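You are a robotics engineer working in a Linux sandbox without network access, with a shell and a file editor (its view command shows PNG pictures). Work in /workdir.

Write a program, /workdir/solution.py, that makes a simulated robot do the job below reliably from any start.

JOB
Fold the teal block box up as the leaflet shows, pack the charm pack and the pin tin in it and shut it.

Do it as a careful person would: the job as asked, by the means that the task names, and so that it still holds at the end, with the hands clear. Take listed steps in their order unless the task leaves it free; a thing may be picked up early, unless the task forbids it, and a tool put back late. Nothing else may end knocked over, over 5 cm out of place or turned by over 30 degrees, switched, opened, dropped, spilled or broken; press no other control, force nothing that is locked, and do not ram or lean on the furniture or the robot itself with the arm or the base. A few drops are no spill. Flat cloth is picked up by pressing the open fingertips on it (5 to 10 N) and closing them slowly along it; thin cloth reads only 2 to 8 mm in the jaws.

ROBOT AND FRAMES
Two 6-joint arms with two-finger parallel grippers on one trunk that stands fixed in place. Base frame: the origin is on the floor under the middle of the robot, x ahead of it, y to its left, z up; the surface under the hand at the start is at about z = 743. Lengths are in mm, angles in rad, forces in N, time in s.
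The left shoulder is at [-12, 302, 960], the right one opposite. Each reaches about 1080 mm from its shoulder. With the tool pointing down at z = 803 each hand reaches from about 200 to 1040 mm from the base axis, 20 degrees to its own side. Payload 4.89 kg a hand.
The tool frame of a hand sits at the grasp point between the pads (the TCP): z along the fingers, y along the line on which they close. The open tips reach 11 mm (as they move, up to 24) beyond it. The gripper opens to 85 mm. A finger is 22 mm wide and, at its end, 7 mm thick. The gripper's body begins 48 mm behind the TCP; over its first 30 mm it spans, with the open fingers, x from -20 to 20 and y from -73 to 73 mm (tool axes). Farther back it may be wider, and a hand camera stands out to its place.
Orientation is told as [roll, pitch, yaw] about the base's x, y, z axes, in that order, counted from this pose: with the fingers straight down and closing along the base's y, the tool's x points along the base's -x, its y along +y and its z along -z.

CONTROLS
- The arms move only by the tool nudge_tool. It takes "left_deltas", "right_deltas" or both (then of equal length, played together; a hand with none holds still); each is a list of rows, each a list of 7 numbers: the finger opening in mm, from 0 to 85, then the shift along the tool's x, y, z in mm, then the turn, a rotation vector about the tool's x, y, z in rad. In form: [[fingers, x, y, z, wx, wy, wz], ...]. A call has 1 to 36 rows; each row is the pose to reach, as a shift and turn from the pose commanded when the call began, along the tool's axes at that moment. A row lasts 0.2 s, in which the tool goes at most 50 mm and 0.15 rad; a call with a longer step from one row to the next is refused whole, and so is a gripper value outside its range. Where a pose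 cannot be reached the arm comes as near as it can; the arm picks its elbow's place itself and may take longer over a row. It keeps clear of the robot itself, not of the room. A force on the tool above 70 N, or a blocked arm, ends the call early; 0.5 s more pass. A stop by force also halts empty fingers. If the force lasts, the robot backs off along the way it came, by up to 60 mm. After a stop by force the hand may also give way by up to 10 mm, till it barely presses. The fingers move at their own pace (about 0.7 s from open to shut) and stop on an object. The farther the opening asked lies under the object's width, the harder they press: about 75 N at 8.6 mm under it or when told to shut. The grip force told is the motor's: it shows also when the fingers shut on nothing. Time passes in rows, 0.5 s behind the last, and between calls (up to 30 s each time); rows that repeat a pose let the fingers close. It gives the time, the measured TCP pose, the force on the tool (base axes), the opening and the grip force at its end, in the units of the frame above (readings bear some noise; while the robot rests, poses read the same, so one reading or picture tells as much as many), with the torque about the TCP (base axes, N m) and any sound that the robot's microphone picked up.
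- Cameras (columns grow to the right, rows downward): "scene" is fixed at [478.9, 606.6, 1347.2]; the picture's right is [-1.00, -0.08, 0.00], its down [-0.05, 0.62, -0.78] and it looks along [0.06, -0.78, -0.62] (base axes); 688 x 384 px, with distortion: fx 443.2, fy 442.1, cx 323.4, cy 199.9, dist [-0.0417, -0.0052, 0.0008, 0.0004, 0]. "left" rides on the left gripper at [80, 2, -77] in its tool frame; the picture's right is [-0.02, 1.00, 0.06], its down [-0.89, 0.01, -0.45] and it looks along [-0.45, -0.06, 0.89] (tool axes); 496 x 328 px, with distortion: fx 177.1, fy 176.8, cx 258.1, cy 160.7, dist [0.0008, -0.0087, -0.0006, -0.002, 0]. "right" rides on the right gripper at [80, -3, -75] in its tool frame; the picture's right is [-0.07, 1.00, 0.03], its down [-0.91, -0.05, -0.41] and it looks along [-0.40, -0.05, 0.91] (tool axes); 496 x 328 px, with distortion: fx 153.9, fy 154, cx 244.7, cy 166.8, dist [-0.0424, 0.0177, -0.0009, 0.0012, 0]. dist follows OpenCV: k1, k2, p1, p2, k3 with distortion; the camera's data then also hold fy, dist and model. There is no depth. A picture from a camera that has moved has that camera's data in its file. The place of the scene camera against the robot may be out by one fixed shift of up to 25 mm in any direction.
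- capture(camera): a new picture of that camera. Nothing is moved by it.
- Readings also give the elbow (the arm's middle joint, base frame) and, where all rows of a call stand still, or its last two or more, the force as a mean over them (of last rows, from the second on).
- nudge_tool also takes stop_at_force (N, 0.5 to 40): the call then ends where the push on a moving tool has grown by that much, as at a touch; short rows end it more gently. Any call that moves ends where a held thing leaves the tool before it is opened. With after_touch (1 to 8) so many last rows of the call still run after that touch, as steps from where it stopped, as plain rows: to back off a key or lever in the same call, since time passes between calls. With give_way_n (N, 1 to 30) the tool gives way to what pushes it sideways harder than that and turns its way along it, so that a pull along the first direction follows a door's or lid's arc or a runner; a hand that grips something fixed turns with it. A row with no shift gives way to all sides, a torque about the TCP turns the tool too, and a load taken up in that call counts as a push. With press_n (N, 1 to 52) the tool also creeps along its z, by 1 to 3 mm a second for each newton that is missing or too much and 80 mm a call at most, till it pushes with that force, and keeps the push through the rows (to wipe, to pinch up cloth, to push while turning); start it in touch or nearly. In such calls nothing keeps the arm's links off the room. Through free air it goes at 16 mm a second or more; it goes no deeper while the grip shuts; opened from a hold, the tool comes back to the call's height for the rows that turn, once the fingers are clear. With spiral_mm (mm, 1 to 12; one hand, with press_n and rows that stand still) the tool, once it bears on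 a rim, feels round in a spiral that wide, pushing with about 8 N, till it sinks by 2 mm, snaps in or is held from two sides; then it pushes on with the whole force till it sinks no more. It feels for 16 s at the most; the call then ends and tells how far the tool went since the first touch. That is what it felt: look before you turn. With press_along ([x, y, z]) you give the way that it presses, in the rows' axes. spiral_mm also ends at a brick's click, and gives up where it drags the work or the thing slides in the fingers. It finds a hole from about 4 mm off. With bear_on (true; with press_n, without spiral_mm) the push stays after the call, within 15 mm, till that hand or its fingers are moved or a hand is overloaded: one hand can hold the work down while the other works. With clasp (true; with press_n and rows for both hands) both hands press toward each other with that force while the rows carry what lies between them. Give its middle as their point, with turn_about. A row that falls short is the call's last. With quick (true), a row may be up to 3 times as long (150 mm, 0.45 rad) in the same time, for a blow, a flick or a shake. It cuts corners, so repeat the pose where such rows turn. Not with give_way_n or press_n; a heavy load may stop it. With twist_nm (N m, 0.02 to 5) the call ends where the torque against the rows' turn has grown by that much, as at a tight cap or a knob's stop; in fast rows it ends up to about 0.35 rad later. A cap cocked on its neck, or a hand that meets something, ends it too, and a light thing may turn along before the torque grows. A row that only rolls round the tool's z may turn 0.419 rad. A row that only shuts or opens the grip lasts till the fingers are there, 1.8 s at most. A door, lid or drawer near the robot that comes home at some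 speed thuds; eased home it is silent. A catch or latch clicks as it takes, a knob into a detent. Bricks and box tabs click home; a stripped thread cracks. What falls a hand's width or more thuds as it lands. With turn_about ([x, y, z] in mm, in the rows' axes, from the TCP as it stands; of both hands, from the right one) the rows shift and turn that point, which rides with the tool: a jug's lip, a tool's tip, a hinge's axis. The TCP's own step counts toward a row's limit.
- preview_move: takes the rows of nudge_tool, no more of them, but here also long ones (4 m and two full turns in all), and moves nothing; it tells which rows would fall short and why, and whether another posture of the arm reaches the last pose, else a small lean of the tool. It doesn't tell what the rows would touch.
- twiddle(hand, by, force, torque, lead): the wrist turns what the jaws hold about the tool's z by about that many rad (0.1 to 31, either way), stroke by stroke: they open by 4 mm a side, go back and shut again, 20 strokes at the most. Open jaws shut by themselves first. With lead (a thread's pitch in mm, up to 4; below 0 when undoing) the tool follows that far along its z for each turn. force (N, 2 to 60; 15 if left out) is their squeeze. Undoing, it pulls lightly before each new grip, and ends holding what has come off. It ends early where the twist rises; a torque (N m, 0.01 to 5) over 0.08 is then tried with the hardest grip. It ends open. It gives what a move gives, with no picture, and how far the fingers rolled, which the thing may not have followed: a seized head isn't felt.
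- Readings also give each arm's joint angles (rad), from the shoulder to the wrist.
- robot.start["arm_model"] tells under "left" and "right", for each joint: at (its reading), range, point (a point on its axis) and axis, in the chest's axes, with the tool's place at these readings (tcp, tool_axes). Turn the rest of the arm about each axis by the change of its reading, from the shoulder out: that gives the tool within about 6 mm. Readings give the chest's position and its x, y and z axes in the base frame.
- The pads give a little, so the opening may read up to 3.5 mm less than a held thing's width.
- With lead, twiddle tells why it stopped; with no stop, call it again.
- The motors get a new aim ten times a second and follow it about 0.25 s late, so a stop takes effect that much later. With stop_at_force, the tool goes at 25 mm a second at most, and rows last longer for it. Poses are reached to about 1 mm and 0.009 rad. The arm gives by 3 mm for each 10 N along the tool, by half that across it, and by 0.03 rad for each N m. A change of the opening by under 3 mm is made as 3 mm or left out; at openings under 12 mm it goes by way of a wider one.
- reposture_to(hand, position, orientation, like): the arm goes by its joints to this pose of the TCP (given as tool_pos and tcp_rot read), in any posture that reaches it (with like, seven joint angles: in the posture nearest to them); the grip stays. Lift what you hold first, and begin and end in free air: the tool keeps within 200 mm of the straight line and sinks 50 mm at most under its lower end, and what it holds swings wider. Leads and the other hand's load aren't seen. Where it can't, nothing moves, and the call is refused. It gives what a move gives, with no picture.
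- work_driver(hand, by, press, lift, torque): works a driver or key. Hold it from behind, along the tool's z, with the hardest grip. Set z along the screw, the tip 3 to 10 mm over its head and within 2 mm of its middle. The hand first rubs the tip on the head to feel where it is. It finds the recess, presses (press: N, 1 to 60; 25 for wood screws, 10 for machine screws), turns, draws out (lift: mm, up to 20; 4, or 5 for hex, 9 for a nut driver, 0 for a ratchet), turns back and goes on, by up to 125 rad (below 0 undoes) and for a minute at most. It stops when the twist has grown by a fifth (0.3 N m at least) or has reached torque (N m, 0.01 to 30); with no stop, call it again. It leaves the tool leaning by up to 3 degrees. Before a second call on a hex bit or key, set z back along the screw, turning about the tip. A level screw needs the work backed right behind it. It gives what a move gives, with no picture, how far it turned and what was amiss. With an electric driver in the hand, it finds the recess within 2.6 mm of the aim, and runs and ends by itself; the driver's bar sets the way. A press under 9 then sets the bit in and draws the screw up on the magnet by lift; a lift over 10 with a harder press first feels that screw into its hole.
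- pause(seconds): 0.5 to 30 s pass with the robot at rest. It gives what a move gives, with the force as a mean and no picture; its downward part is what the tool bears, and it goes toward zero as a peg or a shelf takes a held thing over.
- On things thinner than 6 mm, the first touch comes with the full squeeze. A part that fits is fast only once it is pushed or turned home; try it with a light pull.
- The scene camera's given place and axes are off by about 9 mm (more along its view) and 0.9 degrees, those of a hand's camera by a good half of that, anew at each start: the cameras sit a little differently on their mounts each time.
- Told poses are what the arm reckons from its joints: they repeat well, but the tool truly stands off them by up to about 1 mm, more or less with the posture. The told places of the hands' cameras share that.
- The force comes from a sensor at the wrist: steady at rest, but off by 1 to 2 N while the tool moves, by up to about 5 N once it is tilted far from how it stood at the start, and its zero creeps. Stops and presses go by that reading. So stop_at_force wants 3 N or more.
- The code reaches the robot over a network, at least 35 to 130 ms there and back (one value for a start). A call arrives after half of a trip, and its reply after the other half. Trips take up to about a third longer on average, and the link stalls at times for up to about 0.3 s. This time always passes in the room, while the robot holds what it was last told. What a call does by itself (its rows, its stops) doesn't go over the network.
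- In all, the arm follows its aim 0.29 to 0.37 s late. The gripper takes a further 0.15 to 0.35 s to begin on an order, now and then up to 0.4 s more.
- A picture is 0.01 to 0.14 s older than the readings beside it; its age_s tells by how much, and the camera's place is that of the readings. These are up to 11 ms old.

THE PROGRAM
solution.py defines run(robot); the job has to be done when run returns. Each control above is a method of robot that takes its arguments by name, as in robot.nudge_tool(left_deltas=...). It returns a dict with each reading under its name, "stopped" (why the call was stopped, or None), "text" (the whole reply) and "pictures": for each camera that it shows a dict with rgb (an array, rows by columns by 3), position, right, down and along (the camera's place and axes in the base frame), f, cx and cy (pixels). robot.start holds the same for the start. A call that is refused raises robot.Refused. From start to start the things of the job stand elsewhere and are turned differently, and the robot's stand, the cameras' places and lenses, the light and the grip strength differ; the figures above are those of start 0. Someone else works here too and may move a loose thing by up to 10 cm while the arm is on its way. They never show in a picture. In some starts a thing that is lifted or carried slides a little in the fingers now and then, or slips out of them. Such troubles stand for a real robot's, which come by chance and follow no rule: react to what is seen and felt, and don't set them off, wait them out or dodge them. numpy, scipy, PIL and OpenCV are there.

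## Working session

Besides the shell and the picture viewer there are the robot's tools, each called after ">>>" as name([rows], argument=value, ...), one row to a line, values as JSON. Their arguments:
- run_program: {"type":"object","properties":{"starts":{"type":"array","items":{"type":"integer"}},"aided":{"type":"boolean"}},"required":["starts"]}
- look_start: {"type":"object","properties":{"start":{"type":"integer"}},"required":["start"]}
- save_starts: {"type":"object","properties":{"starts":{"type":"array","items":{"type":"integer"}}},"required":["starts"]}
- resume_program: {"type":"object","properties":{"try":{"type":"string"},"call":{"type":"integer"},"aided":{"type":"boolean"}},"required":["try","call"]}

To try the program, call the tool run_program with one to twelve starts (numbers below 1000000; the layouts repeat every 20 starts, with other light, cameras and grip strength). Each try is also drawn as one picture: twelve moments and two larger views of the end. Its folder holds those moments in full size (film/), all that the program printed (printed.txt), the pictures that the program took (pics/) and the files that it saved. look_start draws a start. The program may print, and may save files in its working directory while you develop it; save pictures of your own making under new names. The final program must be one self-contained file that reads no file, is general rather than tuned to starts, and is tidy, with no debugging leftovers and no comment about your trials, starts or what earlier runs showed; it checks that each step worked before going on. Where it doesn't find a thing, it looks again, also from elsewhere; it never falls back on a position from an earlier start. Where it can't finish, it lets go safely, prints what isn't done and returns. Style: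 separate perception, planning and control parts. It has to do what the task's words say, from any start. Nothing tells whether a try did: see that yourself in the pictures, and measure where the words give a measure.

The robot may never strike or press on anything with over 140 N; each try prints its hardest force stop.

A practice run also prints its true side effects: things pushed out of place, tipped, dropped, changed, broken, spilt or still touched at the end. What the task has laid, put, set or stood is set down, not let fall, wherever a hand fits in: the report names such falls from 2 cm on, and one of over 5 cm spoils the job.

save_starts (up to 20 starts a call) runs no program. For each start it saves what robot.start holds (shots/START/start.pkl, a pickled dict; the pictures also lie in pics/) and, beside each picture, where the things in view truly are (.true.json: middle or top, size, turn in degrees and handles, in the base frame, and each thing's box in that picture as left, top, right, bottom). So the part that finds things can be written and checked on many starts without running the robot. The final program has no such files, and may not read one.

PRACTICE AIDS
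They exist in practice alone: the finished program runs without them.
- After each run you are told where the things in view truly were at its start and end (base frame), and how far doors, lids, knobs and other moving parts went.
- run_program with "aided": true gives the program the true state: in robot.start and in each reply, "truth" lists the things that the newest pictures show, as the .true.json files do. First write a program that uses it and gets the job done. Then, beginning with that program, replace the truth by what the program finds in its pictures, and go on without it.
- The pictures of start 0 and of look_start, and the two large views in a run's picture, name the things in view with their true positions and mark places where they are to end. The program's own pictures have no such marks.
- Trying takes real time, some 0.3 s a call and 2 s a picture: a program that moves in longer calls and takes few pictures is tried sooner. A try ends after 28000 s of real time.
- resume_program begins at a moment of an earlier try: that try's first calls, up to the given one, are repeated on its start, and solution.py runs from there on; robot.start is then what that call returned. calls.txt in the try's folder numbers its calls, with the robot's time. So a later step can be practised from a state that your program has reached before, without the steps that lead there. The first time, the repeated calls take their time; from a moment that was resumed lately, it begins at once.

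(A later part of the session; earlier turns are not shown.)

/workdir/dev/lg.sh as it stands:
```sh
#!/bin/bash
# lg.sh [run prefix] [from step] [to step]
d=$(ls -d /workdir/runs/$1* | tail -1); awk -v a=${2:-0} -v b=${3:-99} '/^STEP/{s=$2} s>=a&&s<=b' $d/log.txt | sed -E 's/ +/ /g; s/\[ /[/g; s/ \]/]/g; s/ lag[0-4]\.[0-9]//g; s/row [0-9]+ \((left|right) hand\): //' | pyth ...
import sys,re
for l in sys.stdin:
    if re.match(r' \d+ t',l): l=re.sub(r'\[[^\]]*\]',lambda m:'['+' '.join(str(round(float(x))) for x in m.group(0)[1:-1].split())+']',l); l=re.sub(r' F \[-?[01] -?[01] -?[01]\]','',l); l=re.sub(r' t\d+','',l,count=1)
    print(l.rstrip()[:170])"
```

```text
truly, parts that move: teal block box left lid wing turns from 90 (shut) to 0 (open) degrees: 0 at the start, 0 to 172 on the way, 96.9 at the end; teal block box lid turns from 90 (shut) to 0 (open) degrees: 0 at the start, -1.6 to 94.6 on the way, 94.5 at the end; teal block box left back ear turns from 90 (shut) to 0 (open) degrees: 0 at the start, -78.9 to 167.2 on the way, 89.5 at the end; teal block box back wall turns from 90 (shut) to 0 (open) degrees: -0 at the start, -0.3 to 90.7 on the way, 87.8 at the end; teal block box lid flap turns from 90 (shut) to 0 (open) degrees: 0 at the start, 0 to 107.1 on the way, 85.3 at the end; teal block box right lid wing turns from 90 (shut) to 0 (open) degrees: 0 at the start, 0 to 172 on the way, 96.8 at the end; teal block box left side turns from 90 (shut) to 0 (open) degrees: -0 at the start, -0 to 162.1 on the way, 89.9 at the end; teal block box right back ear turns from 90 (shut) to 0 (open) degrees: 0 at the start, -78.9 to 167 on the way, 96.7 at the end
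ALL DONE
t=554 calls=362 real=769

start 311: the program ran to its end; ended at 607 s after 374 calls; force stops 0; side effects: none; picture: runs/061_start311/film.png
truly, at the start (base frame, mm): teal block box middle [507.0, 154.0, 746.0], turned -3.0 degrees; charm pack middle [487.0, -188.0, 755.0], turned 178.0 degrees; teal block box inside top [507.0, 156.0, 747.0], turned -3.0 degrees; pin tin middle [685.0, -144.0, 755.0], turned 133.0 degrees; teal block box back wall middle [513.0, 267.0, 746.0], turned to -0.0 degrees (shut 90.0, open 0.0); teal block box right back ear middle [621.0, 261.0, 746.0], turned to 0.0 degrees (shut 90.0, open 0.0); block box leaflet middle [788.0, 259.0, 868.0], turned -79.0 degrees; teal block box lid middle [519.0, 375.0, 746.0], turned to 0.0 degrees (shut 90.0, open 0.0); teal block box right lid wing middle [617.0, 374.0, 746.0], turned to 0.0 degrees (shut 90.0, open 0.0); teal block box right side middle [615.0, 149.0, 746.0], turned to -0.0 degrees (shut 90.0, open 0.0); purple-edged project board middle [508.0, 158.0, 740.0], turned -74.0 degrees; teal block box left back ear middle [405.0, 272.0, 746.0], turned to 0.0 degrees (shut 90.0, open 0.0); teal block box left lid wing middle [422.0, 384.0, 746.0], turned to 0.0 degrees (shut 90.0, open 0.0); teal block box inner wall middle [498.0, -18.0, 746.0], turned to -0.0 degrees (shut 90.0, open 0.0); teal block box lid flap middle [525.0, 478.0, 746.0], turned to 0.0 degrees (shut 90.0, open 0.0); teal block box wall top middle [500.0, 11.0, 746.0], turned to -0.0 degrees (shut 90.0, open 0.0)
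truly, at the end (base frame, mm): teal block box wall top middle [501.0, 37.0, 799.0], turned to 93.4 degrees (shut 90.0, open 0.0); teal block box front wall middle [501.0, 34.0, 773.0], turned to 89.5 degrees (shut 90.0, open 0.0); teal block box inner wall middle [501.0, 41.0, 772.0], turned to 85.8 degrees (shut 90.0, open 0.0); teal block box left back ear middle [455.0, 206.0, 773.0], turned to 89.5 degrees (shut 90.0, open 0.0); teal block box lid flap middle [501.0, 45.0, 771.0], turned to 85.6 degrees (shut 90.0, open 0.0); teal block box back wall middle [507.0, 208.0, 773.0], turned to 87.8 degrees (shut 90.0, open 0.0); teal block box lid middle [504.0, 128.0, 796.0], turned to 94.2 degrees (shut 90.0, open 0.0); teal block box left lid wing middle [430.0, 127.0, 776.0], turned to 97.1 degrees (shut 90.0, open 0.0); teal block box right side middle [585.0, 118.0, 773.0], turned to 89.9 degrees (shut 90.0, open 0.0); teal block box left side middle [422.0, 123.0, 773.0], turned to 89.8 degrees (shut 90.0, open 0.0); purple-edged project board middle [510.0, 156.0, 740.0], turned -74.0 degrees; block box leaflet middle [788.0, 259.0, 868.0], turned -79.0 degrees
truly, parts that move: teal block box back wall turns from 90 (shut) to 0 (open) degrees: -0 at the start, -1.2 to 90.5 on the way, 87.8 at the end; teal block box right back ear turns from 90 (shut) to 0 (open) degrees: 0 at the start, -78.9 to 168.9 on the way, 89.5 at the end; teal block box lid turns from 90 (shut) to 0 (open) degrees: 0 at the start, -1.6 to 94.6 on the way, 94.2 at the end; teal block box right lid wing turns from 90 (shut) to 0 (open) degrees: 0 at the start, 0 to 172 on the way, 97.3 at the end; teal block box right side turns from 90 (shut) to 0 (open) degrees: -0 at the start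, -0 to 161.9 on the way, 89.9 at the end; teal block box left back ear turns from 90 (shut) to 0 (open) degrees: 0 at the start, -78.9 to 167.9 on the way, 89.5 at the end; teal block box left lid wing turns from 90 (shut) to 0 (open) degrees: 0 at the start, 0 to 172 on the way, 97.1 at the end; teal block box inner wall turns from 90 (shut) to 0 (open) degrees: -0 at the start, -0 to 109.7 on the way, 85.8 at the end
step 7 failed: a move was refused: row 1 steps farther than a row can; nothing moved
ALL DONE
t=606 calls=374 real=856

start 313: the program ran to its end; ended at 567 s after 356 calls; force stops 0; side effects: none; picture: runs/061_start313/film.png
truly, at the start (base frame, mm): teal block box middle [735.0, 121.0, 754.0], turned 32.0 degrees; charm pack middle [946.0, -62.0, 762.0], turned 9.0 degrees; teal block box inside top [734.0, 123.0, 756.0], turned 32.0 degrees; pin tin middle [1020.0, -8.0, 765.0], turned -93.0 degrees; teal block box left front ear middle [703.0, -31.0, 754.0], turned to -0.0 degrees (shut 90.0, open 0.0); teal block box left lid wing middle [534.0, 261.0, 754.0], turned to 0.0 degrees (shut 90.0, open 0.0); teal block box inner wall middle [826.0, -25.0, 754.0], turned to 0.0 degrees (shut 90.0, open 0.0); teal block box left side middle [643.0, 64.0, 754.0], turned to -0.0 degrees (shut 90.0, open 0.0); teal block box wall top middle [810.0, 0.0, 754.0], turned to -0.0 degrees (shut 90.0, open 0.0); teal block box left back ear middle [584.0, 160.0, 754.0], turned to 0.0 degrees (shut 90.0, open 0.0); teal block box front wall middle [795.0, 25.0, 754.0], turned to -0.0 degrees (shut 90.0, open 0.0); teal block box lid middle [619.0, 309.0, 754.0], turned to 0.0 degrees (shut 90.0, open 0.0); teal block box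 lid flap middle [564.0, 397.0, 754.0], turned to 0.0 degrees (shut 90.0, open 0.0); teal block box back wall middle [675.0, 218.0, 754.0], turned to -0.0 degrees (shut 90.0, open 0.0); teal block box right lid wing middle [700.0, 364.0, 754.0], turned to 0.0 degrees (shut 90.0, open 0.0); purple-edged project board middle [728.0, 178.0, 748.0], turned -53.0 degrees
truly, at the end (base frame, mm): teal block box middle [747.0, 116.0, 754.0], turned 30.0 degrees; teal block box inside top [746.0, 118.0, 756.0], turned 30.0 degrees; teal block box wall top middle [789.0, 44.0, 807.0], turned to 92.1 degrees (shut 90.0, open 0.0); teal block box front wall middle [791.0, 41.0, 781.0], turned to 89.5 degrees (shut 90.0, open 0.0); teal block box left back ear middle [659.0, 162.0, 781.0], turned to 89.5 degrees (shut 90.0, open 0.0); teal block box inner wall middle [787.0, 47.0, 781.0], turned to 87.1 degrees (shut 90.0, open 0.0); teal block box back wall middle [702.0, 192.0, 781.0], turned to 87.8 degrees (shut 90.0, open 0.0); teal block box lid flap middle [785.0, 51.0, 779.0], turned to 85.2 degrees (shut 90.0, open 0.0); teal block box lid middle [743.0, 122.0, 804.0], turned to 94.5 degrees (shut 90.0, open 0.0); purple-edged project board middle [731.0, 179.0, 748.0], turned -53.0 degrees; teal block box left lid wing middle [680.0, 82.0, 783.0], turned to 96.1 degrees (shut 90.0, open 0.0); teal block box left side middle [676.0, 75.0, 781.0], turned to 89.7 degrees (shut 90.0, open 0.0); teal block box right side middle [817.0, 158.0, 781.0], turned to 89.7 degrees (shut 90.0, open 0.0); block box leaflet middle [1054.0, 272.0, 877.0], turned -52.0 degrees
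truly, parts that move: teal block box left front ear turns from 90 (shut) to 0 (open) degrees: -0 at the start, -78.9 to 167.4 on the way, 89.6 at the end; teal block box left lid wing turns from 90 (shut) to 0 (open) degrees: 0 at the start, 0 to 172 on the way, 96.1 at the end; teal block box inner wall turns from 90 (shut) to 0 (open) degrees: 0 at the start, 0 to 109.7 on the way, 87.1 at the end; teal block box left side turns from 90 (shut) to 0 (open) degrees: -0 at the start, -0 to 162.1 on the way, 89.7 at the end; teal block box wall top turns from 90 (shut) to 0 (open) degrees: -0 at the start, -0 to 92.7 on the way, 92.1 at the end; teal block box left back ear turns from 90 (shut) to 0 (open) degrees: 0 at the start, -78.8 to 167.3 on the way, 89.5 at the end; teal block box front wall turns from 90 (shut) to 0 (open) degrees: -0 at the start, -0 to 90.5 on the way, 89.5 at the end; teal block box lid turns from 90 (shut) to 0 (open) degrees: 0 at the start, -1.6 to 94.6 on the way, 94.5 at the end
ALL DONE
t=566 calls=356 real=787

start 314: the program ran to its end; ended at 545 s after 362 calls; force stops 0; side effects: none; picture: runs/061_start314/film.png
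truly, at the start (base frame, mm): teal block box middle [426.0, -60.0, 759.0], turned 1.0 degrees; charm pack middle [429.0, -353.0, 769.0], turned 68.0 degrees; teal block box inside top [426.0, -58.0, 761.0], turned 1.0 degrees; pin tin middle [521.0, -287.0, 770.0], turned -135.0 degrees; teal block box right back ear middle [531.0, 55.0, 759.0], turned to 0.0 degrees (shut 90.0, open 0.0); teal block box right side middle [534.0, -57.0, 759.0], turned to -0.0 degrees (shut 90.0, open 0.0); purple-edged project board middle [489.0, -42.0, 753.0], turned -86.0 degrees; teal block box back wall middle [423.0, 54.0, 759.0], turned to -0.0 degrees (shut 90.0, open 0.0); teal block box right lid wing middle [518.0, 167.0, 759.0], turned to 0.0 degrees (shut 90.0, open 0.0); teal block box inner wall middle [430.0, -232.0, 759.0], turned to 0.0 degrees (shut 90.0, open 0.0); teal block box right front ear middle [536.0, -170.0, 759.0], turned to -0.0 degrees (shut 90.0, open 0.0); teal block box wall top middle [429.0, -203.0, 759.0], turned to -0.0 degrees (shut 90.0, open 0.0); block box leaflet middle [823.0, -93.0, 882.0], turned -86.0 degrees; teal block box lid middle [421.0, 162.0, 759.0], turned to 0.0 degrees (shut 90.0, open 0.0); teal block box front wall middle [428.0, -173.0, 759.0], turned to -0.0 degrees (shut 90.0, open 0.0); teal block box left front ear middle [320.0, -175.0, 759.0], turned to -0.0 degrees (shut 90.0, open 0.0)
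truly, at the end (base frame, mm): teal block box middle [431.0, -65.0, 759.0], turned 0.0 degrees; teal block box wall top middle [432.0, -149.0, 812.0], turned to 93.3 degrees (shut 90.0, open 0.0); teal block box front wall middle [432.0, -152.0, 786.0], turned to 89.5 degrees (shut 90.0, open 0.0); teal block box back wall middle [431.0, 22.0, 786.0], turned to 87.8 degrees (shut 90.0, open 0.0); teal block box left back ear middle [379.0, 18.0, 786.0], turned to 89.5 degrees (shut 90.0, open 0.0); teal block box inner wall middle [432.0, -145.0, 786.0], turned to 86.0 degrees (shut 90.0, open 0.0); teal block box lid flap middle [432.0, -140.0, 784.0], turned to 85.2 degrees (shut 90.0, open 0.0); teal block box lid middle [431.0, -58.0, 809.0], turned to 94.5 degrees (shut 90.0, open 0.0); teal block box left lid wing middle [357.0, -61.0, 789.0], turned to 96.5 degrees (shut 90.0, open 0.0); teal block box left side middle [350.0, -66.0, 786.0], turned to 89.8 degrees (shut 90.0, open 0.0); teal block box right side middle [513.0, -64.0, 786.0], turned to 89.8 degrees (shut 90.0, open 0.0); purple-edged project board middle [492.0, -42.0, 753.0], turned -86.0 degrees; block box leaflet middle [823.0, -93.0, 882.0], turned -86.0 degrees
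truly, parts that move: teal block box right back ear turns from 90 (shut) to 0 (open) degrees: 0 at the start, -78.9 to 167.8 on the way, 90.1 at the end; teal block box right side turns from 90 (shut) to 0 (open) degrees: -0 at the start, -0 to 161.8 on the way, 89.8 at the end; teal block box back wall turns from 90 (shut) to 0 (open) degrees: -0 at the start, -0.7 to 90.5 on the way, 87.8 at the end; teal block box right lid wing turns from 90 (shut) to 0 (open) degrees: 0 at the start, 0 to 172 on the way, 96.8 at the end; teal block box inner wall turns from 90 (shut) to 0 (open) degrees: 0 at the start, 0 to 109.6 on the way, 86 at the end; teal block box right front ear turns from 90 (shut) to 0 (open) degrees: -0 at the start, -78.9 to 167.8 on the way, 89.6 at the end; teal block box wall top turns from 90 (shut) to 0 (open) degrees: -0 at the start, -0 to 95.2 on the way, 93.3 at the end; teal block box lid turns from 90 (shut) to 0 (open) degrees: 0 at the start, -1.7 to 94.6 on the way, 94.5 at the end
ALL DONE
t=544 calls=362 real=766

start 315: the program ran to its end; ended at 618 s after 417 calls; force stops 0; side effects: none; picture: runs/061_start315/film.png
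truly, at the start (base frame, mm): teal block box middle [511.0, 192.0, 743.0], turned 2.0 degrees; charm pack middle [510.0, -233.0, 751.0], turned 3.0 degrees; teal block box inside top [511.0, 194.0, 744.0], turned 2.0 degrees; pin tin middle [701.0, -90.0, 753.0], turned -110.0 degrees; teal block box right back ear middle [614.0, 309.0, 743.0], turned to 0.0 degrees (shut 90.0, open 0.0); teal block box right lid wing middle [599.0, 421.0, 743.0], turned to 0.0 degrees (shut 90.0, open 0.0); teal block box right side middle [619.0, 197.0, 743.0], turned to -0.0 degrees (shut 90.0, open 0.0); teal block box back wall middle [506.0, 305.0, 743.0], turned to -0.0 degrees (shut 90.0, open 0.0); teal block box lid middle [502.0, 413.0, 743.0], turned to -0.0 degrees (shut 90.0, open 0.0); purple-edged project board middle [556.0, 120.0, 737.0], turned -78.0 degrees; teal block box right front ear middle [623.0, 84.0, 743.0], turned to -0.0 degrees (shut 90.0, open 0.0); block box leaflet middle [877.0, 111.0, 865.0], turned -84.0 degrees; teal block box lid flap middle [497.0, 517.0, 743.0], turned to -0.0 degrees (shut 90.0, open 0.0); teal block box left back ear middle [398.0, 300.0, 743.0], turned to 0.0 degrees (shut 90.0, open 0.0); teal block box left lid wing middle [404.0, 413.0, 743.0], turned to 0.0 degrees (shut 90.0, open 0.0); teal block box inner wall middle [518.0, 20.0, 743.0], turned to 0.0 degrees (shut 90.0, open 0.0)
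truly, at the end (base frame, mm): teal block box wall top middle [513.0, 92.0, 796.0], turned to 92.9 degrees (shut 90.0, open 0.0); teal block box front wall middle [513.0, 89.0, 770.0], turned to 89.5 degrees (shut 90.0, open 0.0); teal block box inner wall middle [513.0, 96.0, 769.0], turned to 86.3 degrees (shut 90.0, open 0.0); teal block box left back ear middle [452.0, 256.0, 770.0], turned to 89.5 degrees (shut 90.0, open 0.0); teal block box lid flap middle [512.0, 101.0, 767.0], turned to 85.3 degrees (shut 90.0, open 0.0); teal block box back wall middle [504.0, 263.0, 770.0], turned to 87.8 degrees (shut 90.0, open 0.0); teal block box lid middle [508.0, 183.0, 793.0], turned to 94.5 degrees (shut 90.0, open 0.0); purple-edged project board middle [562.0, 121.0, 737.0], turned -78.0 degrees; teal block box left lid wing middle [434.0, 176.0, 772.0], turned to 96.9 degrees (shut 90.0, open 0.0); teal block box left side middle [427.0, 172.0, 770.0], turned to 89.8 degrees (shut 90.0, open 0.0); teal block box right side middle [590.0, 180.0, 770.0], turned to 89.8 degrees (shut 90.0, open 0.0); block box leaflet middle [877.0, 111.0, 865.0], turned -84.0 degrees
truly, parts that move: teal block box right back ear turns from 90 (shut) to 0 (open) degrees: 0 at the start, -78.9 to 166.8 on the way, 89.5 at the end; teal block box right lid wing turns from 90 (shut) to 0 (open) degrees: 0 at the start, 0 to 172 on the way, 96.9 at the end; teal block box right side turns from 90 (shut) to 0 (open) degrees: -0 at the start, -0 to 162 on the way, 89.8 at the end; teal block box back wall turns from 90 (shut) to 0 (open) degrees: -0 at the start, -1 to 90.5 on the way, 87.8 at the end; teal block box lid turns from 90 (shut) to 0 (open) degrees: -0 at the start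, -0.3 to 94.6 on the way, 94.5 at the end; teal block box right front ear turns from 90 (shut) to 0 (open) degrees: -0 at the start, -78.9 to 167.5 on the way, 89.6 at the end; teal block box lid flap turns from 90 (shut) to 0 (open) degrees: -0 at the start, -0 to 114.1 on the way, 85.3 at the end; teal block box left back ear turns from 90 (shut) to 0 (open) degrees: 0 at the start, -78.8 to 167.6 on the way, 89.5 at the end
step 1 failed: the edge of the card does not come up
step 14 failed: the lid has not come over
ALL DONE
t=617 calls=417 real=864

start 317: the program ran to its end; ended at 630 s after 422 calls; force stops 0; side effects: none; picture: runs/061_start317/film.png
truly, at the start (base frame, mm): teal block box middle [711.0, 67.0, 756.0], turned 11.0 degrees; charm pack middle [645.0, -234.0, 764.0], turned 23.0 degrees; teal block box inside top [711.0, 68.0, 758.0], turned 11.0 degrees; pin tin middle [887.0, -229.0, 767.0], turned 116.0 degrees; teal block box left back ear middle [584.0, 156.0, 756.0], turned to 0.0 degrees (shut 90.0, open 0.0); teal block box left lid wing middle [572.0, 268.0, 756.0], turned to 0.0 degrees (shut 90.0, open 0.0); teal block box left side middle [605.0, 46.0, 756.0], turned to -0.0 degrees (shut 90.0, open 0.0); teal block box back wall middle [690.0, 178.0, 756.0], turned to -0.0 degrees (shut 90.0, open 0.0); teal block box lid middle [669.0, 284.0, 756.0], turned to 0.0 degrees (shut 90.0, open 0.0); purple-edged project board middle [709.0, 65.0, 750.0], turned -78.0 degrees; teal block box left front ear middle [627.0, -65.0, 756.0], turned to -0.0 degrees (shut 90.0, open 0.0); teal block box lid flap middle [649.0, 385.0, 756.0], turned to 0.0 degrees (shut 90.0, open 0.0); teal block box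 right back ear middle [796.0, 198.0, 756.0], turned to 0.0 degrees (shut 90.0, open 0.0); teal block box right lid wing middle [764.0, 306.0, 756.0], turned to 0.0 degrees (shut 90.0, open 0.0); teal block box front wall middle [733.0, -45.0, 756.0], turned to -0.0 degrees (shut 90.0, open 0.0); teal block box right side middle [818.0, 87.0, 756.0], turned to -0.0 degrees (shut 90.0, open 0.0)
truly, at the end (base frame, mm): teal block box middle [725.0, 60.0, 756.0], turned 7.0 degrees; charm pack middle [729.0, 26.0, 767.0], turned 10.0 degrees; teal block box inside top [724.0, 62.0, 758.0], turned 7.0 degrees; pin tin middle [745.0, 18.0, 789.0], turned 138.0 degrees; teal block box wall top middle [735.0, -23.0, 809.0], turned to 93.3 degrees (shut 90.0, open 0.0); teal block box inner wall middle [734.0, -19.0, 783.0], turned to 85.9 degrees (shut 90.0, open 0.0); teal block box front wall middle [735.0, -26.0, 783.0], turned to 89.5 degrees (shut 90.0, open 0.0); teal block box right side middle [806.0, 70.0, 783.0], turned to 89.6 degrees (shut 90.0, open 0.0); purple-edged project board middle [710.0, 66.0, 750.0], turned -78.0 degrees; teal block box left side middle [644.0, 50.0, 783.0], turned to 90.1 degrees (shut 90.0, open 0.0); teal block box right back ear middle [767.0, 146.0, 783.0], turned to 96.7 degrees (shut 90.0, open 0.0); teal block box left back ear middle [663.0, 137.0, 783.0], turned to 88.1 degrees (shut 90.0, open 0.0); teal block box back wall middle [711.0, 172.0, 760.0], turned to 7.4 degrees (shut 90.0, open 0.0); teal block box right lid wing middle [771.0, 289.0, 792.0], turned to 97.5 degrees (shut 90.0, open 0.0); teal block box lid middle [698.0, 279.0, 771.0], turned to -1.5 degrees (shut 90.0, open 0.0); block box leaflet middle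 [1017.0, 104.0, 878.0], turned -81.0 degrees
truly, parts that move: teal block box left back ear turns from 90 (shut) to 0 (open) degrees: 0 at the start, -78.9 to 167.1 on the way, 88.1 at the end; teal block box left lid wing turns from 90 (shut) to 0 (open) degrees: 0 at the start, 0 to 172 on the way, 97.6 at the end; teal block box left side turns from 90 (shut) to 0 (open) degrees: -0 at the start, -0 to 162.1 on the way, 90.1 at the end; teal block box back wall turns from 90 (shut) to 0 (open) degrees: -0 at the start, -0.8 to 90.5 on the way, 7.4 at the end; teal block box lid turns from 90 (shut) to 0 (open) degrees: 0 at the start, -1.5 to 9.6 on the way, -1.5 at the end; teal block box left front ear turns from 90 (shut) to 0 (open) degrees: -0 at the start, -78.8 to 166.4 on the way, 89.6 at the end; teal block box lid flap turns from 90 (shut) to 0 (open) degrees: 0 at the start, 0 to 104.5 on the way, 53.3 at the end; teal block box right back ear turns from 90 (shut) to 0 (open) degrees: 0 at the start, -78.9 to 166.8 on the way, 96.7 at the end
step 12 failed: the pin tin is not in the fingers
step 13 failed: stopped in row 8 (right hand): the held thing left the tool; the commanded pose is now the measured 
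step 13 failed: the fingers do not get down beside the pin tin
step 13 failed: the pin tin keeps moving
GAVE UP pack the second item
t=630 calls=422 real=863

start 319: the program ran to its end; ended at 533 s after 357 calls; force stops 0; side effects: none; picture: runs/061_start319/film.png
truly, at the start (base frame, mm): teal block box middle [723.0, 76.0, 749.0], turned -3.0 degrees; charm pack middle [799.0, -296.0, 757.0], turned 170.0 degrees; teal block box inside top [724.0, 78.0, 751.0], turned -3.0 degrees; pin tin middle [763.0, -180.0, 760.0], turned 139.0 degrees; teal block box left back ear middle [621.0, 194.0, 749.0], turned to 0.0 degrees (shut 90.0, open 0.0); teal block box left side middle [615.0, 82.0, 749.0], turned to -0.0 degrees (shut 90.0, open 0.0); teal block box left lid wing middle [637.0, 306.0, 749.0], turned to 0.0 degrees (shut 90.0, open 0.0); teal block box back wall middle [729.0, 189.0, 749.0], turned to -0.0 degrees (shut 90.0, open 0.0); teal block box inner wall middle [715.0, -96.0, 749.0], turned to 0.0 degrees (shut 90.0, open 0.0); purple-edged project board middle [720.0, 81.0, 743.0], turned -84.0 degrees; teal block box left front ear middle [610.0, -31.0, 749.0], turned to -0.0 degrees (shut 90.0, open 0.0); teal block box lid middle [735.0, 297.0, 749.0], turned to 0.0 degrees (shut 90.0, open 0.0); teal block box wall top middle [716.0, -67.0, 749.0], turned to -0.0 degrees (shut 90.0, open 0.0); teal block box front wall middle [718.0, -37.0, 749.0], turned to -0.0 degrees (shut 90.0, open 0.0)
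truly, at the end (base frame, mm): teal block box wall top middle [722.0, -17.0, 803.0], turned to 83.6 degrees (shut 90.0, open 0.0); teal block box left back ear middle [693.0, 155.0, 776.0], turned to 89.5 degrees (shut 90.0, open 0.0); teal block box front wall middle [722.0, -20.0, 776.0], turned to 89.5 degrees (shut 90.0, open 0.0); teal block box inner wall middle [723.0, -13.0, 777.0], turned to 95.5 degrees (shut 90.0, open 0.0); teal block box back wall middle [745.0, 153.0, 776.0], turned to 87.8 degrees (shut 90.0, open 0.0); teal block box lid middle [734.0, 73.0, 799.0], turned to 94.5 degrees (shut 90.0, open 0.0); teal block box left lid wing middle [660.0, 80.0, 779.0], turned to 96.6 degrees (shut 90.0, open 0.0); teal block box left side middle [653.0, 77.0, 776.0], turned to 89.9 degrees (shut 90.0, open 0.0); teal block box right side middle [814.0, 55.0, 776.0], turned to 89.7 degrees (shut 90.0, open 0.0); purple-edged project board middle [722.0, 82.0, 743.0], turned -84.0 degrees; block box leaflet middle [1095.0, 14.0, 872.0], turned -85.0 degrees
truly, parts that move: teal block box left back ear turns from 90 (shut) to 0 (open) degrees: 0 at the start, -78.9 to 166.9 on the way, 89.5 at the end; teal block box left side turns from 90 (shut) to 0 (open) degrees: -0 at the start, -0 to 162.1 on the way, 89.9 at the end; teal block box left lid wing turns from 90 (shut) to 0 (open) degrees: 0 at the start, 0 to 172 on the way, 96.6 at the end; teal block box back wall turns from 90 (shut) to 0 (open) degrees: -0 at the start, -0.6 to 90.5 on the way, 87.8 at the end; teal block box inner wall turns from 90 (shut) to 0 (open) degrees: 0 at the start, 0 to 107.8 on the way, 95.5 at the end; teal block box left front ear turns from 90 (shut) to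 0 (open) degrees: -0 at the start, -78.8 to 167.1 on the way, 89.6 at the end; teal block box lid turns from 90 (shut) to 0 (open) degrees: 0 at the start, -1.2 to 94.6 on the way, 94.5 at the end; teal block box wall top turns from 90 (shut) to 0 (open) degrees: -0 at the start, -0 to 92.4 on the way, 83.6 at the end
ALL DONE
t=533 calls=357 real=746
```

```bash
cd /workdir && cp -r src /tmp/src_061; bash dev/lg.sh 061_start317 12 13 | grep -v match | cut -c1-120; echo; bash dev/lg.sh 061_start311 7 7 | grep -v match | grep -B9 -A14 FAILED | cut -c1-130
```

```text
STEP 12 pack the first of the two items call 320
 321 r4 [2 199 95] lag29.7 F [1 0 -2] bw=6
 322 l27 [-162 311 235] r27 [129 -332 96] w85.0/85 g0
 ITEM pin tin [118.3 -307.4 0.] err [-2.6 4.2] -26.0
 326 l3 [-162 311 235] r3 [119 -307 95] w85.0/85 g0
 ITEM pin tin [118.3 -307.4 0.] err [-2.6 4.2] -26.0
 330 r4 [119 -307 44] w85.0/85 g0
 331 r13 [119 -307 1] lag8.6 F [-1 0 2] w85.0/85 g0 FELT
 332 r2 [118 -307 14] w85.0/85 g0
 333 r1 [118 -307 6] w59.2/59 g0
 334 r1 [118 -307 5] w56.4/56 g0
 335 r1 [118 -307 4] w53.2/53 g0
 336 r1 [118 -307 4] w50.4/50 g0
 337 r1 [118 -307 4] w47.2/47 g0
 338 r1 [118 -307 3] w44.4/44 g0
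 339 r1 [118 -307 2] w40.4/41 g0
 340 r1 [118 -307 2] w37.2/38 g0
 341 r1 [118 -307 2] w34.4/35 g0
 342 r7 [118 -308 80] w34.4/35 g0
FAILED the pin tin is not in the fingers
 343 l2 [-162 310 246]
 344 r2 [118 -308 110] w34.4/35 g0
 345 l8 [-162 311 235] r8 [-120 -280 92] w85.0/85 g0
 ITEM charm pack [-118.8 -280.4 0.] err [0.9 0.2] -3.0
 349 r4 [-119 -281 42] w85.0/85 g0
 350 r13 [-118 -281 1] lag9.2 w85.0/85 g0 FELT
 351 r2 [-119 -281 13] w85.0/85 g0
 352 r1 [-119 -281 6] w64.4/64 g0
 353 r1 [-119 -281 5] w61.2/61 g0
 354 r1 [-119 -281 5] w58.4/58 g0
 355 r1 [-119 -281 4] w56.0/55 g2
 356 r1 [-119 -281 4] w56.0/52 g21
 357 r4 [-119 -281 4] w56.0/52 g21
 358 r7 [-119 -281 83] w56.0/52 g21
 359 r8 [0 -34 86] w56.0/52 g21
 OBS 362 err [0.8 0.6 -1.1] 0.4 wt 87/93 iw 92/86 lf 57/53
 363 r6 [0 -34 26] w56.0/52 g20
 364 r11 [0 -34 8] lag11.9 w56.0/52 g20 FELT
 365 r1 [0 -34 11] w68.8/69 g0
 366 r4 [0 -34 109] w68.8/69 g0
 OBS 369 err [0.8 0.7 -1.1] 0.4 wt 87/93 iw 92/86 lf 63/53
 ITEM charm pack [0.2 -34.9 3.] err [0.7 -0.3] -1.0
END item err [0.8 0.7 -1.1] 0.4 wt 87/93 iw 92/86 lf 63/53 pin [64.4 -60.8] cha [0.7 -0.3]
STEP 13 pack the second item call 370
 371 l9 [-161 311 235] r9 [117 -308 93] w84.8/85 g0
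 ITEM pin tin [63.5 -241.4 0.] err [1.4 -2.8] -27.0
 375 l4 [-161 312 235] r4 [63 -241 93] w84.8/85 g0
 ITEM pin tin [64.6 -234.4 0.] err [1.4 4.2] -27.0
 379 r4 [64 -234 43] w84.8/85 g0
 380 r13 [65 -234 1] lag8.7 w84.8/85 g0 FELT
 381 r2 [65 -234 14] w84.8/85 g0
 382 r1 [65 -234 6] w58.8/59 g0
 383 r1 [65 -234 6] w56.0/56 g0
 384 r1 [65 -234 5] w52.8/53 g0
 385 r1 [65 -234 5] w51.2/50 g4
 386 r4 [65 -234 5] w51.2/50 g4
 387 r1 [65 -234 5] w51.2/47 g22
 388 r4 [65 -234 5] w51.2/47 g22
 389 r7 [64 -234 83] F [0 0 -2] w51.2/47 g21
 390 r8 [0 34 85] w47.6/47 g0 the held thing left the tool
FAILED stopped in the held thing left the tool; the commanded pose is now the measured one
 391 l2 [-161 312 246]
 392 r2 [0 34 110] w47.6/47 g0
 393 l8 [-161 312 235] r8 [64 -235 93] w85.0/85 g0
 ITEM pin tin [48.5 -84.3 0.] err [38.9 -33.8] 41.0
 397 l14 [-161 312 235] r14 [49 -85 93] w85.0/85 g0
 ITEM pin tin [24. -32.5 0.] err [6.9 13.7] 41.0
 401 l14 [24 -32 94] w85.0/85 g0 r14 [-132 -308 237]
 ITEM pin tin [23.8 -37.5 0.] err [7.4 8.7] 41.0
 405 l4 [24 -37 45] F [-1 2 2] w85.0/85 g0
 406 l13 [24 -37 20] lag24.8 w85.0/85 g0 FELT
FAILED the fingers do not get down beside the pin tin
 407 l4 [24 -37 110] w85.0/85 g0
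 408 r2 [-132 -308 247]
 409 l14 [23 -37 95] w85.0/85 g0 r14 [-132 -308 236]
 ITEM pin tin [5.2 -39.8 0.] err [-10.6 5.7] 42.0
 413 l7 [6 -40 93] w85.0/85 g0 r7 [-132 -308 236]
 ITEM pin tin [17. -32. 0.] err [-0.1 15.2] 42.0
 417 l10 [18 -31 95] w85.0/85 g0 r10 [-132 -308 236]
 ITEM pin tin [24.1 -42.1 0.] err [8.4 6.2] 42.0
FAILED the pin tin keeps moving
 421 l2 [18 -31 110] w85.0/85 g0
 422 r2 [-132 -308 246]
END item err [-1. 2.4 -1.1] 1.6 wt 87/93 iw 92/86 cha [-0.3 1.7] pin [8.4 6.2]

 146 r6 [0 -186 98] fw=49 wt=48
 147 l4 [-1 16 101] lag17.6
 148 l15 [1 15 106] r15 [20 -184 100] w57.0/56 g0
 OBS 151 err [0.7 -1. -0.] -0.1 iw 30/25
 152 l5 [0 15 9]
 153 l4 [1 15 4] lag5.3 F [-6 0 41]
 154 l4 [1 15 4] F [-1 -1 45]
 155 r8 [20 -109 53] F [-1 -3 2] w57.0/56 g1 fw=65 wt=56
 156 r18 [20 -76 19] F [0 -14 4] w17.8/13 g14 fw=89 wt=80 iw=87 lfe=90 the held thing left the tool
FAILED a move was refused: row 1 steps farther than a row can; nothing moved
 158 l4 [0 16 92] lag17.6 wt=74 iw=98
 159 r36 [20 -71 19] lag107.2 w14.8/13 g6 FELT
 160 r1 [20 -71 20] F [-1 0 2] w28.1/28 g1 iw=80
 161 r4 [21 -71 110] w28.1/28 g2 fw=87 wt=70 tilt13
 OBS 164 err [-0.6 2.8 -52.] -0.2 fw 49/87 wt 46/70 iw 30/78
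 165 l5 [0 15 106] r5 [20 -185 100] w55.9/56 g0 fw=50 wt=50 iw=54
 OBS 168 err [0.6 -0.6 -0.] 0.0 wt 46/50 iw 30/54
 169 l5 [0 16 10]
 170 l4 [1 15 4] lag5.3 F [-5 3 40]
 171 l4 [1 15 4] F [-1 -2 45]
 172 r8 [19 -109 53] F [-1 -2 2] w55.9/56 g0
 173 r18 [20 -81 19] F [2 3 3] w11.8/13 g7 fw=90 wt=70 iw=106
 174 r1 [19 -82 18] F [1 -1 4] w9.2/4 g35 iw=110
 175 r4 [19 -82 18] F [1 -1 3] w9.2/4 g34
```

```bash
cd /workdir && sed -n '/^class Planner/,$p' src/d_plan.py
```

```text
class Planner:
    """Chooses hands and poses that can be reached, and ways between them that are clear."""

    ARM_GAP, CARD_GAP, LEVER = 11.0, 4.0, 35.0

    def __init__(self, arms, board):
        self.arms, self.board = arms, board
        self.items = {}

    def clutter(self, without=None):
        return np.vstack([np.empty((0, 4))] + [item.balls() for item in self.items.values() if item.kind != without])

    def room_gap(self, balls):
        """The distance to the bench, to the leaflet that leans back beyond the board, and to the wall at its right."""
        across, along, z = self.board.local(balls[:, :3]).T
        leaflet = (BOARD_HALF[0] + 35 - across) * cos(25) + z * sin(25)
        return (np.array([z + 8, leaflet, BOARD_HALF[1] + 135 + along]) - balls[:, 3]).min()

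    def fits(self, hand, pose):
        return self.arms[hand].reaches(pose) and self.room_gap(self.arms[hand].balls(pose)) > 0

    def follows(self, hand, path, margin=1.0):
        """Whether an arm gets from pose to pose without running into a joint's stop."""
        arm = self.arms[hand]
        return (all(arm.reaches(pose, margin) for pose in path)
                and np.abs(np.diff([arm.roll(pose) for pose in path])).max() < np.pi)

    def effort(self, hand, pose, start):
        """A cost for a stretched elbow and for the way from start."""
        arm = self.arms[hand]
        elbow = arm.solve(pose.origin, pose.axes[:, 2])[0][2]
        return (4 * max(0, 0.9 - elbow) + 0.15 * abs(arm.roll(pose) - arm.roll(start))
                + np.linalg.norm(pose.origin - start.origin) / 800)

    def nearer(self, hand, pose):
        """The pose, drawn toward the middle of the arm's range as far as is needed."""
        offset = (pose.origin - self.arms[hand].base) * (1, 1, 0)
        way = 550 * unit(offset) - offset
        options = (shifted(pose, way * share) for share in np.linspace(0, 1, 21))
        return next((option for option in options if self.fits(hand, option)), None)

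    def above(self, hand, origin, roll=0.0):
        """A pose at or near a point, with shut fingers that point down."""
        return self.nearer(hand, Pose(origin, self.arms[hand].rolled(origin, -UP, roll), 0.0))

    def park(self, hand, drawn_in=False):
        """A pose in which a hand waits beside the box, or else near its shoulder."""
        base = self.arms[hand].base
        origin = self.board((-130, 310 * np.sign(base[1]), 260))
        offset = (origin - base) * (1, 1, 0)
        return self.above(hand, origin - drawn_in * max(0, np.linalg.norm(offset) - 450) * unit(offset))

    def lookouts(self, point, roll):
        """Poses to either side of a point, from which the hands' cameras see it."""
        return {hand: self.above(hand, point + self.board.axes @ (-20, 165 * np.sign(arm.base[1]), 180), roll)
                for hand, arm in self.arms.items()}

    def pin_poses(self, hand, frame, spots, start):
        """Ways for a hand to pin the card, as (cost, pose in the frame, balls)."""
        options = []
        for (rank, spot), toward, lean, twist in product(enumerate(spots), range(0, 360, 45), (18, 28, 38),
                                                         (0, -60, 60)):
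            pin = standing_on(vec(spot, CARD), aim(toward + twist, *lean * heading(toward)))
            pose = placed(frame, pin)
            if self.arms[hand].reaches(pose):
                options.append((0.1 * rank + (lean / 25) ** 2 + self.effort(hand, pose, start), pin, pose))
        return options

    def choose(self, box, strokes, poses, pinning):
        """The best hand and stroke, and a pin for the other hand (None where its present one will do)."""
        frame, box = box.frame(), box.changed({'on_lid': strokes[0].pins is LID_PINS})
        card = card_balls(box, *(box.changed(shape) for shape in strokes[0].shapes))
        options = []
        for stroke, hand in product(strokes, HANDS):
            path = [placed(frame, pose) for pose in stroke.poses()]
            if self.follows(hand, path):
                options.append((stroke.cost + max(self.effort(hand, pose, poses[hand]) for pose in path),
                                hand, stroke, path))
        best, pins = Plan(np.inf, None, None, None), {}
        for cost, hand, stroke, path in sorted(options, key=lambda option: option[0]):
            if cost >= best.cost:
                break
            other = OTHER[hand]
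            swept = np.vstack([self.arms[hand].balls(pose) for pose in path])
            waiting = self.arms[hand].balls(path[0])
            if stroke.presses:
                if not self.press_beside(hand, path[-1], frame, stroke.presses):
                    continue
                waiting = np.vstack([waiting, self.arms[hand].balls(path[-1])])
            cost += max(0, -self.room_gap(swept), -gap(swept, self.clutter())) / 4
            spot = frame.local(tip_of(poses[other]))
            if other == pinning and cdist([spot[:2]], stroke.pins).min() < 15:
                balls = self.arms[other].balls(poses[other])
                if gap(balls, swept) > self.ARM_GAP / 2 and gap(balls, card) > self.CARD_GAP / 2:
                    best = min(best, Plan(cost + (stroke.lever(spot) / self.LEVER) ** 2, hand, stroke, None),
                               key=lambda plan: plan.cost)
            if other not in pins:
                pins[other] = self.pin_poses(other, frame, stroke.pins, poses[other])
            for pin_cost, pin, pose in sorted(((pin_cost + (stroke.lever(tip_of(pin)) / self.LEVER) ** 2, pin, pose)
                                               for pin_cost, pin, pose in pins[other]), key=lambda option: option[0]):
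                if cost + pin_cost >= best.cost:
                    break
                above = shifted(pose, UP * HOVER)
                if (gap(np.vstack([hand_balls(pose), hand_balls(above)]), card) > self.CARD_GAP
                        and gap(self.arms[other].balls(pose), swept) > self.ARM_GAP
                        and gap(self.arms[other].balls(above), waiting) > self.ARM_GAP
                        and self.fits(other, pose) and self.fits(other, above)):
                    best = Plan(cost + pin_cost, hand, stroke, pin)
        if best.hand is None:
            raise StepFailed('no hand can reach it')
        return best

    def press_beside(self, hand, held, frame, spots):
        """A pose in which the other hand presses on one of the spots while this hand keeps a pose, or None."""
        balls, other, options = self.arms[hand].balls(held), OTHER[hand], []
        for spot, toward, lean in product(spots, range(0, 181, 30), (8, 18, 28, 36)):
            pose = placed(frame, standing_on(spot, aim(toward, *lean * heading(toward))))
            if np.linalg.norm(pose.origin - held.origin) > 75 and self.arms[other].reaches(pose):
                options.append(((lean / 25) ** 2 * (1 + sin(toward)) + self.effort(other, pose, pose), pose))
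        for _, pose in sorted(options, key=lambda option: option[0]):
            if all(gap(self.arms[other].balls(stop), balls) > self.ARM_GAP and self.fits(other, stop)
                   for stop in (pose, shifted(pose, UP * OVER_RIM))):
                return pose
        return None

    def choose_pushers(self, box):
        """The hand that works from behind the box, its LidPush, and the other hand's FlapTuck."""
        frame, options = box.frame(), []

        def possible(hand, strokes):
            for stroke in strokes:
                path = [placed(frame, pose) for pose in stroke.poses()]
                if self.follows(hand, path, margin=1.5):
                    cost = abs(stroke.across) / 25 + (stroke.tilt / 20) ** 2
                    yield cost + max(self.effort(hand, pose, pose) for pose in path), stroke, path

        tilts = (0, -15, 15, -28, 28, -40, 40)
        for hand, across in product(HANDS, (0, -20, 20, -40, 40)):
            backs = possible(hand, [LidPush(across, tilt) for tilt in tilts])
            fronts = possible(OTHER[hand], [FlapTuck(across, tilt, flip) for tilt, flip in product(tilts, (0, 180))])
            options += [(back[0] + front[0], hand, back, front) for back, front in product(backs, fronts)]
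        for _, hand, (_, back, back_path), (_, front, front_path) in sorted(options, key=lambda option: option[0]):
            pairs = [(self.arms[hand].balls(a), self.arms[OTHER[hand]].balls(b)) for a, b in zip(back_path, front_path)]
            if all(min(gap(a, b) - self.ARM_GAP / 2, self.room_gap(a), self.room_gap(b)) > 0 for a, b in pairs):
                return hand, back, front
        raise StepFailed('the hands cannot reach both ends of the box')

    def holding(self, foot, yaw, lean, width):
        """The pose that holds an item by its sides, with the wrist leaning away from the camera."""
        axes = turn(UP * yaw) @ aim(0, -lean)
        return at_tip(foot + UP * (5 + tip_extent(axes, UP)) + 6 * axes[:, 2] * (1, 1, 0), axes, width)

    def can_lift(self, hand, pose, other_arm):
        """Whether a hand can take a pose, and rise from it to the height at which it carries."""
        return all(self.fits(hand, stop) and gap(self.arms[hand].balls(stop), other_arm) > 2 * self.ARM_GAP
                   for stop in (pose, shifted(pose, UP * CARRY)))

    def free_spots(self, box, kind):
        """Places (u, v) in the box that leave room for the other item, or that it has left."""
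        spots = np.array([distance * heading(angle) for distance in (34, 28) for angle in range(0, 360, 90)])
        for item in self.items.values():
            if item.kind != kind and box.holds(item.foot):
                room = np.minimum(np.abs(spots - box.frame().local(item.foot)[:2]).max(1), 68)
                return spots[room > room.max() - 1]
        return spots[:4]

    def place_for(self, box, kind, hand, lean, poses):
        """The cost of the best pose to set an item down in the box, and that pose in the box's frame."""
        obstacles = np.vstack([card_balls(box), self.clutter(kind)])
        start, other_arm = poses[hand], self.arms[OTHER[hand]].balls(poses[OTHER[hand]])
        options = [(np.inf, None)]
        for spot, yaw in product(self.free_spots(box, kind), range(0, 360, 90 if kind is PACK else 30)):
            place = self.holding(vec(spot, CARD), yaw, lean, kind.size)
            pose = placed(box.frame(), place)
            if self.can_lift(hand, pose, other_arm):
                room = gap(hand_balls(pose._replace(width=kind.size + 12)), obstacles)
                if room > -4:
                    options.append((self.effort(hand, pose, start) + max(0, 8 - room) / 2 + abs(spot[0]) / 100, place))
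        return min(options, key=lambda option: option[0])

    def choose_fetch(self, box, item, poses):
        """The best hand and hold to take an item and set it down in the box, and where the other hand waits."""
        obstacles = np.vstack([card_balls(box), self.clutter(item.kind)])
        turns, skews = (range(0, 360, 90), (0, -14, 14)) if item.kind is PACK else (range(0, 360, 10), (0,))
        best = Fetch(np.inf, None, None, None, None)
        for lean, hand, drawn_in in product((0, 12, 22, 32, 42), HANDS, (False, True)):
            aside, least = self.park(OTHER[hand], drawn_in), lean / 10 + drawn_in / 2
            if aside is None or least >= best.cost:
                continue
            grasps, other_arm = [(np.inf, None, None)], self.arms[OTHER[hand]].balls(aside)
            for yaw, skew in product(item.yaw + np.array(turns), skews):
                pose = self.holding(item.foot, yaw + skew, lean, item.kind.size)
                if self.can_lift(hand, pose, other_arm):
                    room = gap(hand_balls(pose._replace(width=OPEN)), obstacles)
                    cost = least + abs(skew) / 7 + self.effort(hand, pose, poses[hand]) + max(0, 5 - room) / 2
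                    grasps.append((cost, yaw + skew, pose))
            cost, yaw, grasp = min(grasps, key=lambda option: option[0])
            if cost < best.cost:
                cost += self.place_for(box, item.kind, hand, lean, {hand: grasp, OTHER[hand]: aside})[0]
                best = min(best, Fetch(cost, hand, yaw, lean, aside), key=lambda fetch: fetch.cost)
        if best.hand is None:
            raise StepFailed('no hand can reach it')
        return best

    def glide(self, hand, start, goal, count=None):
        """Poses from start to goal, one to a row, that keep the last joint within its range."""
        arm = self.arms[hand]
        rolls = arm.roll(start), arm.roll(goal)
        bearings = [arm.solve(pose.origin, pose.axes[:, 2])[0][0] for pose in (start, goal)]
        swing = np.hypot(abs(rolls[1] - rolls[0]) + abs(bearings[1] - bearings[0]),
                         np.linalg.norm(goal.axes[:, 2] - start.axes[:, 2]))
        count = count or int(max(np.linalg.norm(goal.origin - start.origin) / 40, swing / 0.13)) + 1
        path = []
        for share in np.arange(1, count) / count:
            origin = start.origin + share * (goal.origin - start.origin)
            along = unit(start.axes[:, 2] + share * (goal.axes[:, 2] - start.axes[:, 2]))
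            path.append(Pose(origin, arm.rolled(origin, along, rolls[0] + share * (rolls[1] - rolls[0])), goal.width))
        return path + [goal]

    def is_clear(self, starts, tracks, card):
        """Whether tracks of equal length, played together from the starts, keep clear of everything."""
        balls = {hand: self.arms[hand].balls(starts[hand]) for hand in HANDS}
        ends = {**balls, **{hand: self.arms[hand].balls(track[-1]) for hand, track in tracks.items()}}

        def gaps(balls):
            return vec(gap(*balls.values()), [gap(balls[hand], card) for hand in tracks],
                       [self.room_gap(balls[hand]) for hand in tracks])

        wanted = vec(self.ARM_GAP, [3 * self.CARD_GAP] * len(tracks), [0] * len(tracks))
        wanted = np.minimum(wanted, np.minimum(gaps(balls), gaps(ends)) - 2)
        for row in list(zip(*tracks.values()))[:-1]:
            for hand, pose in zip(tracks, row):
                if not self.arms[hand].reaches(pose, margin=0.5):
                    return False
                balls[hand] = self.arms[hand].balls(pose)
            if np.any(gaps(balls) < wanted):
                return False
        return True

    def route(self, hand, starts, goal, card):
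        """A clear track for one hand while the other stands still, or None."""
        arm, start = self.arms[hand], starts[hand]
        if gap(arm.balls(goal), self.arms[OTHER[hand]].balls(starts[OTHER[hand]])) < 0:
            return None
        middle = (start.origin + goal.origin) / 2
        away = unit((middle - starts[OTHER[hand]].origin) * (1, 1, 0) + 1e-6)
        home = unit((self.park(hand).origin - middle) * (1, 1, 0) + 1e-6)
        detours = [[]]
        for distance, height, direction in product((0, 90, 180), (40, 130, 220), (away, home)):
            by = distance * direction + height * UP
            detours += [[shifted(self.glide(hand, start, goal, 2)[0], by)], [shifted(start, by), shifted(goal, by)]]
        for detour in detours:
            stops = [start] + detour + [goal]
            if all(arm.reaches(pose) for pose in detour):
                track = [pose for a, b in zip(stops, stops[1:]) for pose in self.glide(hand, a, b)]
                if self.is_clear(starts, {hand: track}, card):
                    return track
        return None

    def routes(self, starts, goals, box):
        """Moves, each a track for one hand or both, that bring the hands to their goals."""
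        if gap(*(self.arms[hand].balls(goals.get(hand, starts[hand])) for hand in HANDS)) < 0:
            raise StepFailed('the arms would be in the way of each other')
        card = card_balls(box)
        count = max(len(self.glide(hand, starts[hand], goal)) for hand, goal in goals.items())
        together = {hand: self.glide(hand, starts[hand], goal, count) for hand, goal in goals.items()}
        if self.is_clear(starts, together, card):
            return [together]
        orders = [list(goals.items())]
        if len(goals) > 1:
            orders.append(orders[0][::-1])
            orders += [[(order[1][0], self.park(order[1][0]))] + order for order in orders]
        for order in orders:
            moves, poses = [], dict(starts)
            for hand, goal in order:
                track = self.route(hand, poses, goal, card)
                if track is None:
                    break
                moves.append({hand: track})
                poses[hand] = goal
            else:
                return moves
        raise StepFailed('there is no clear way for the arms')
```

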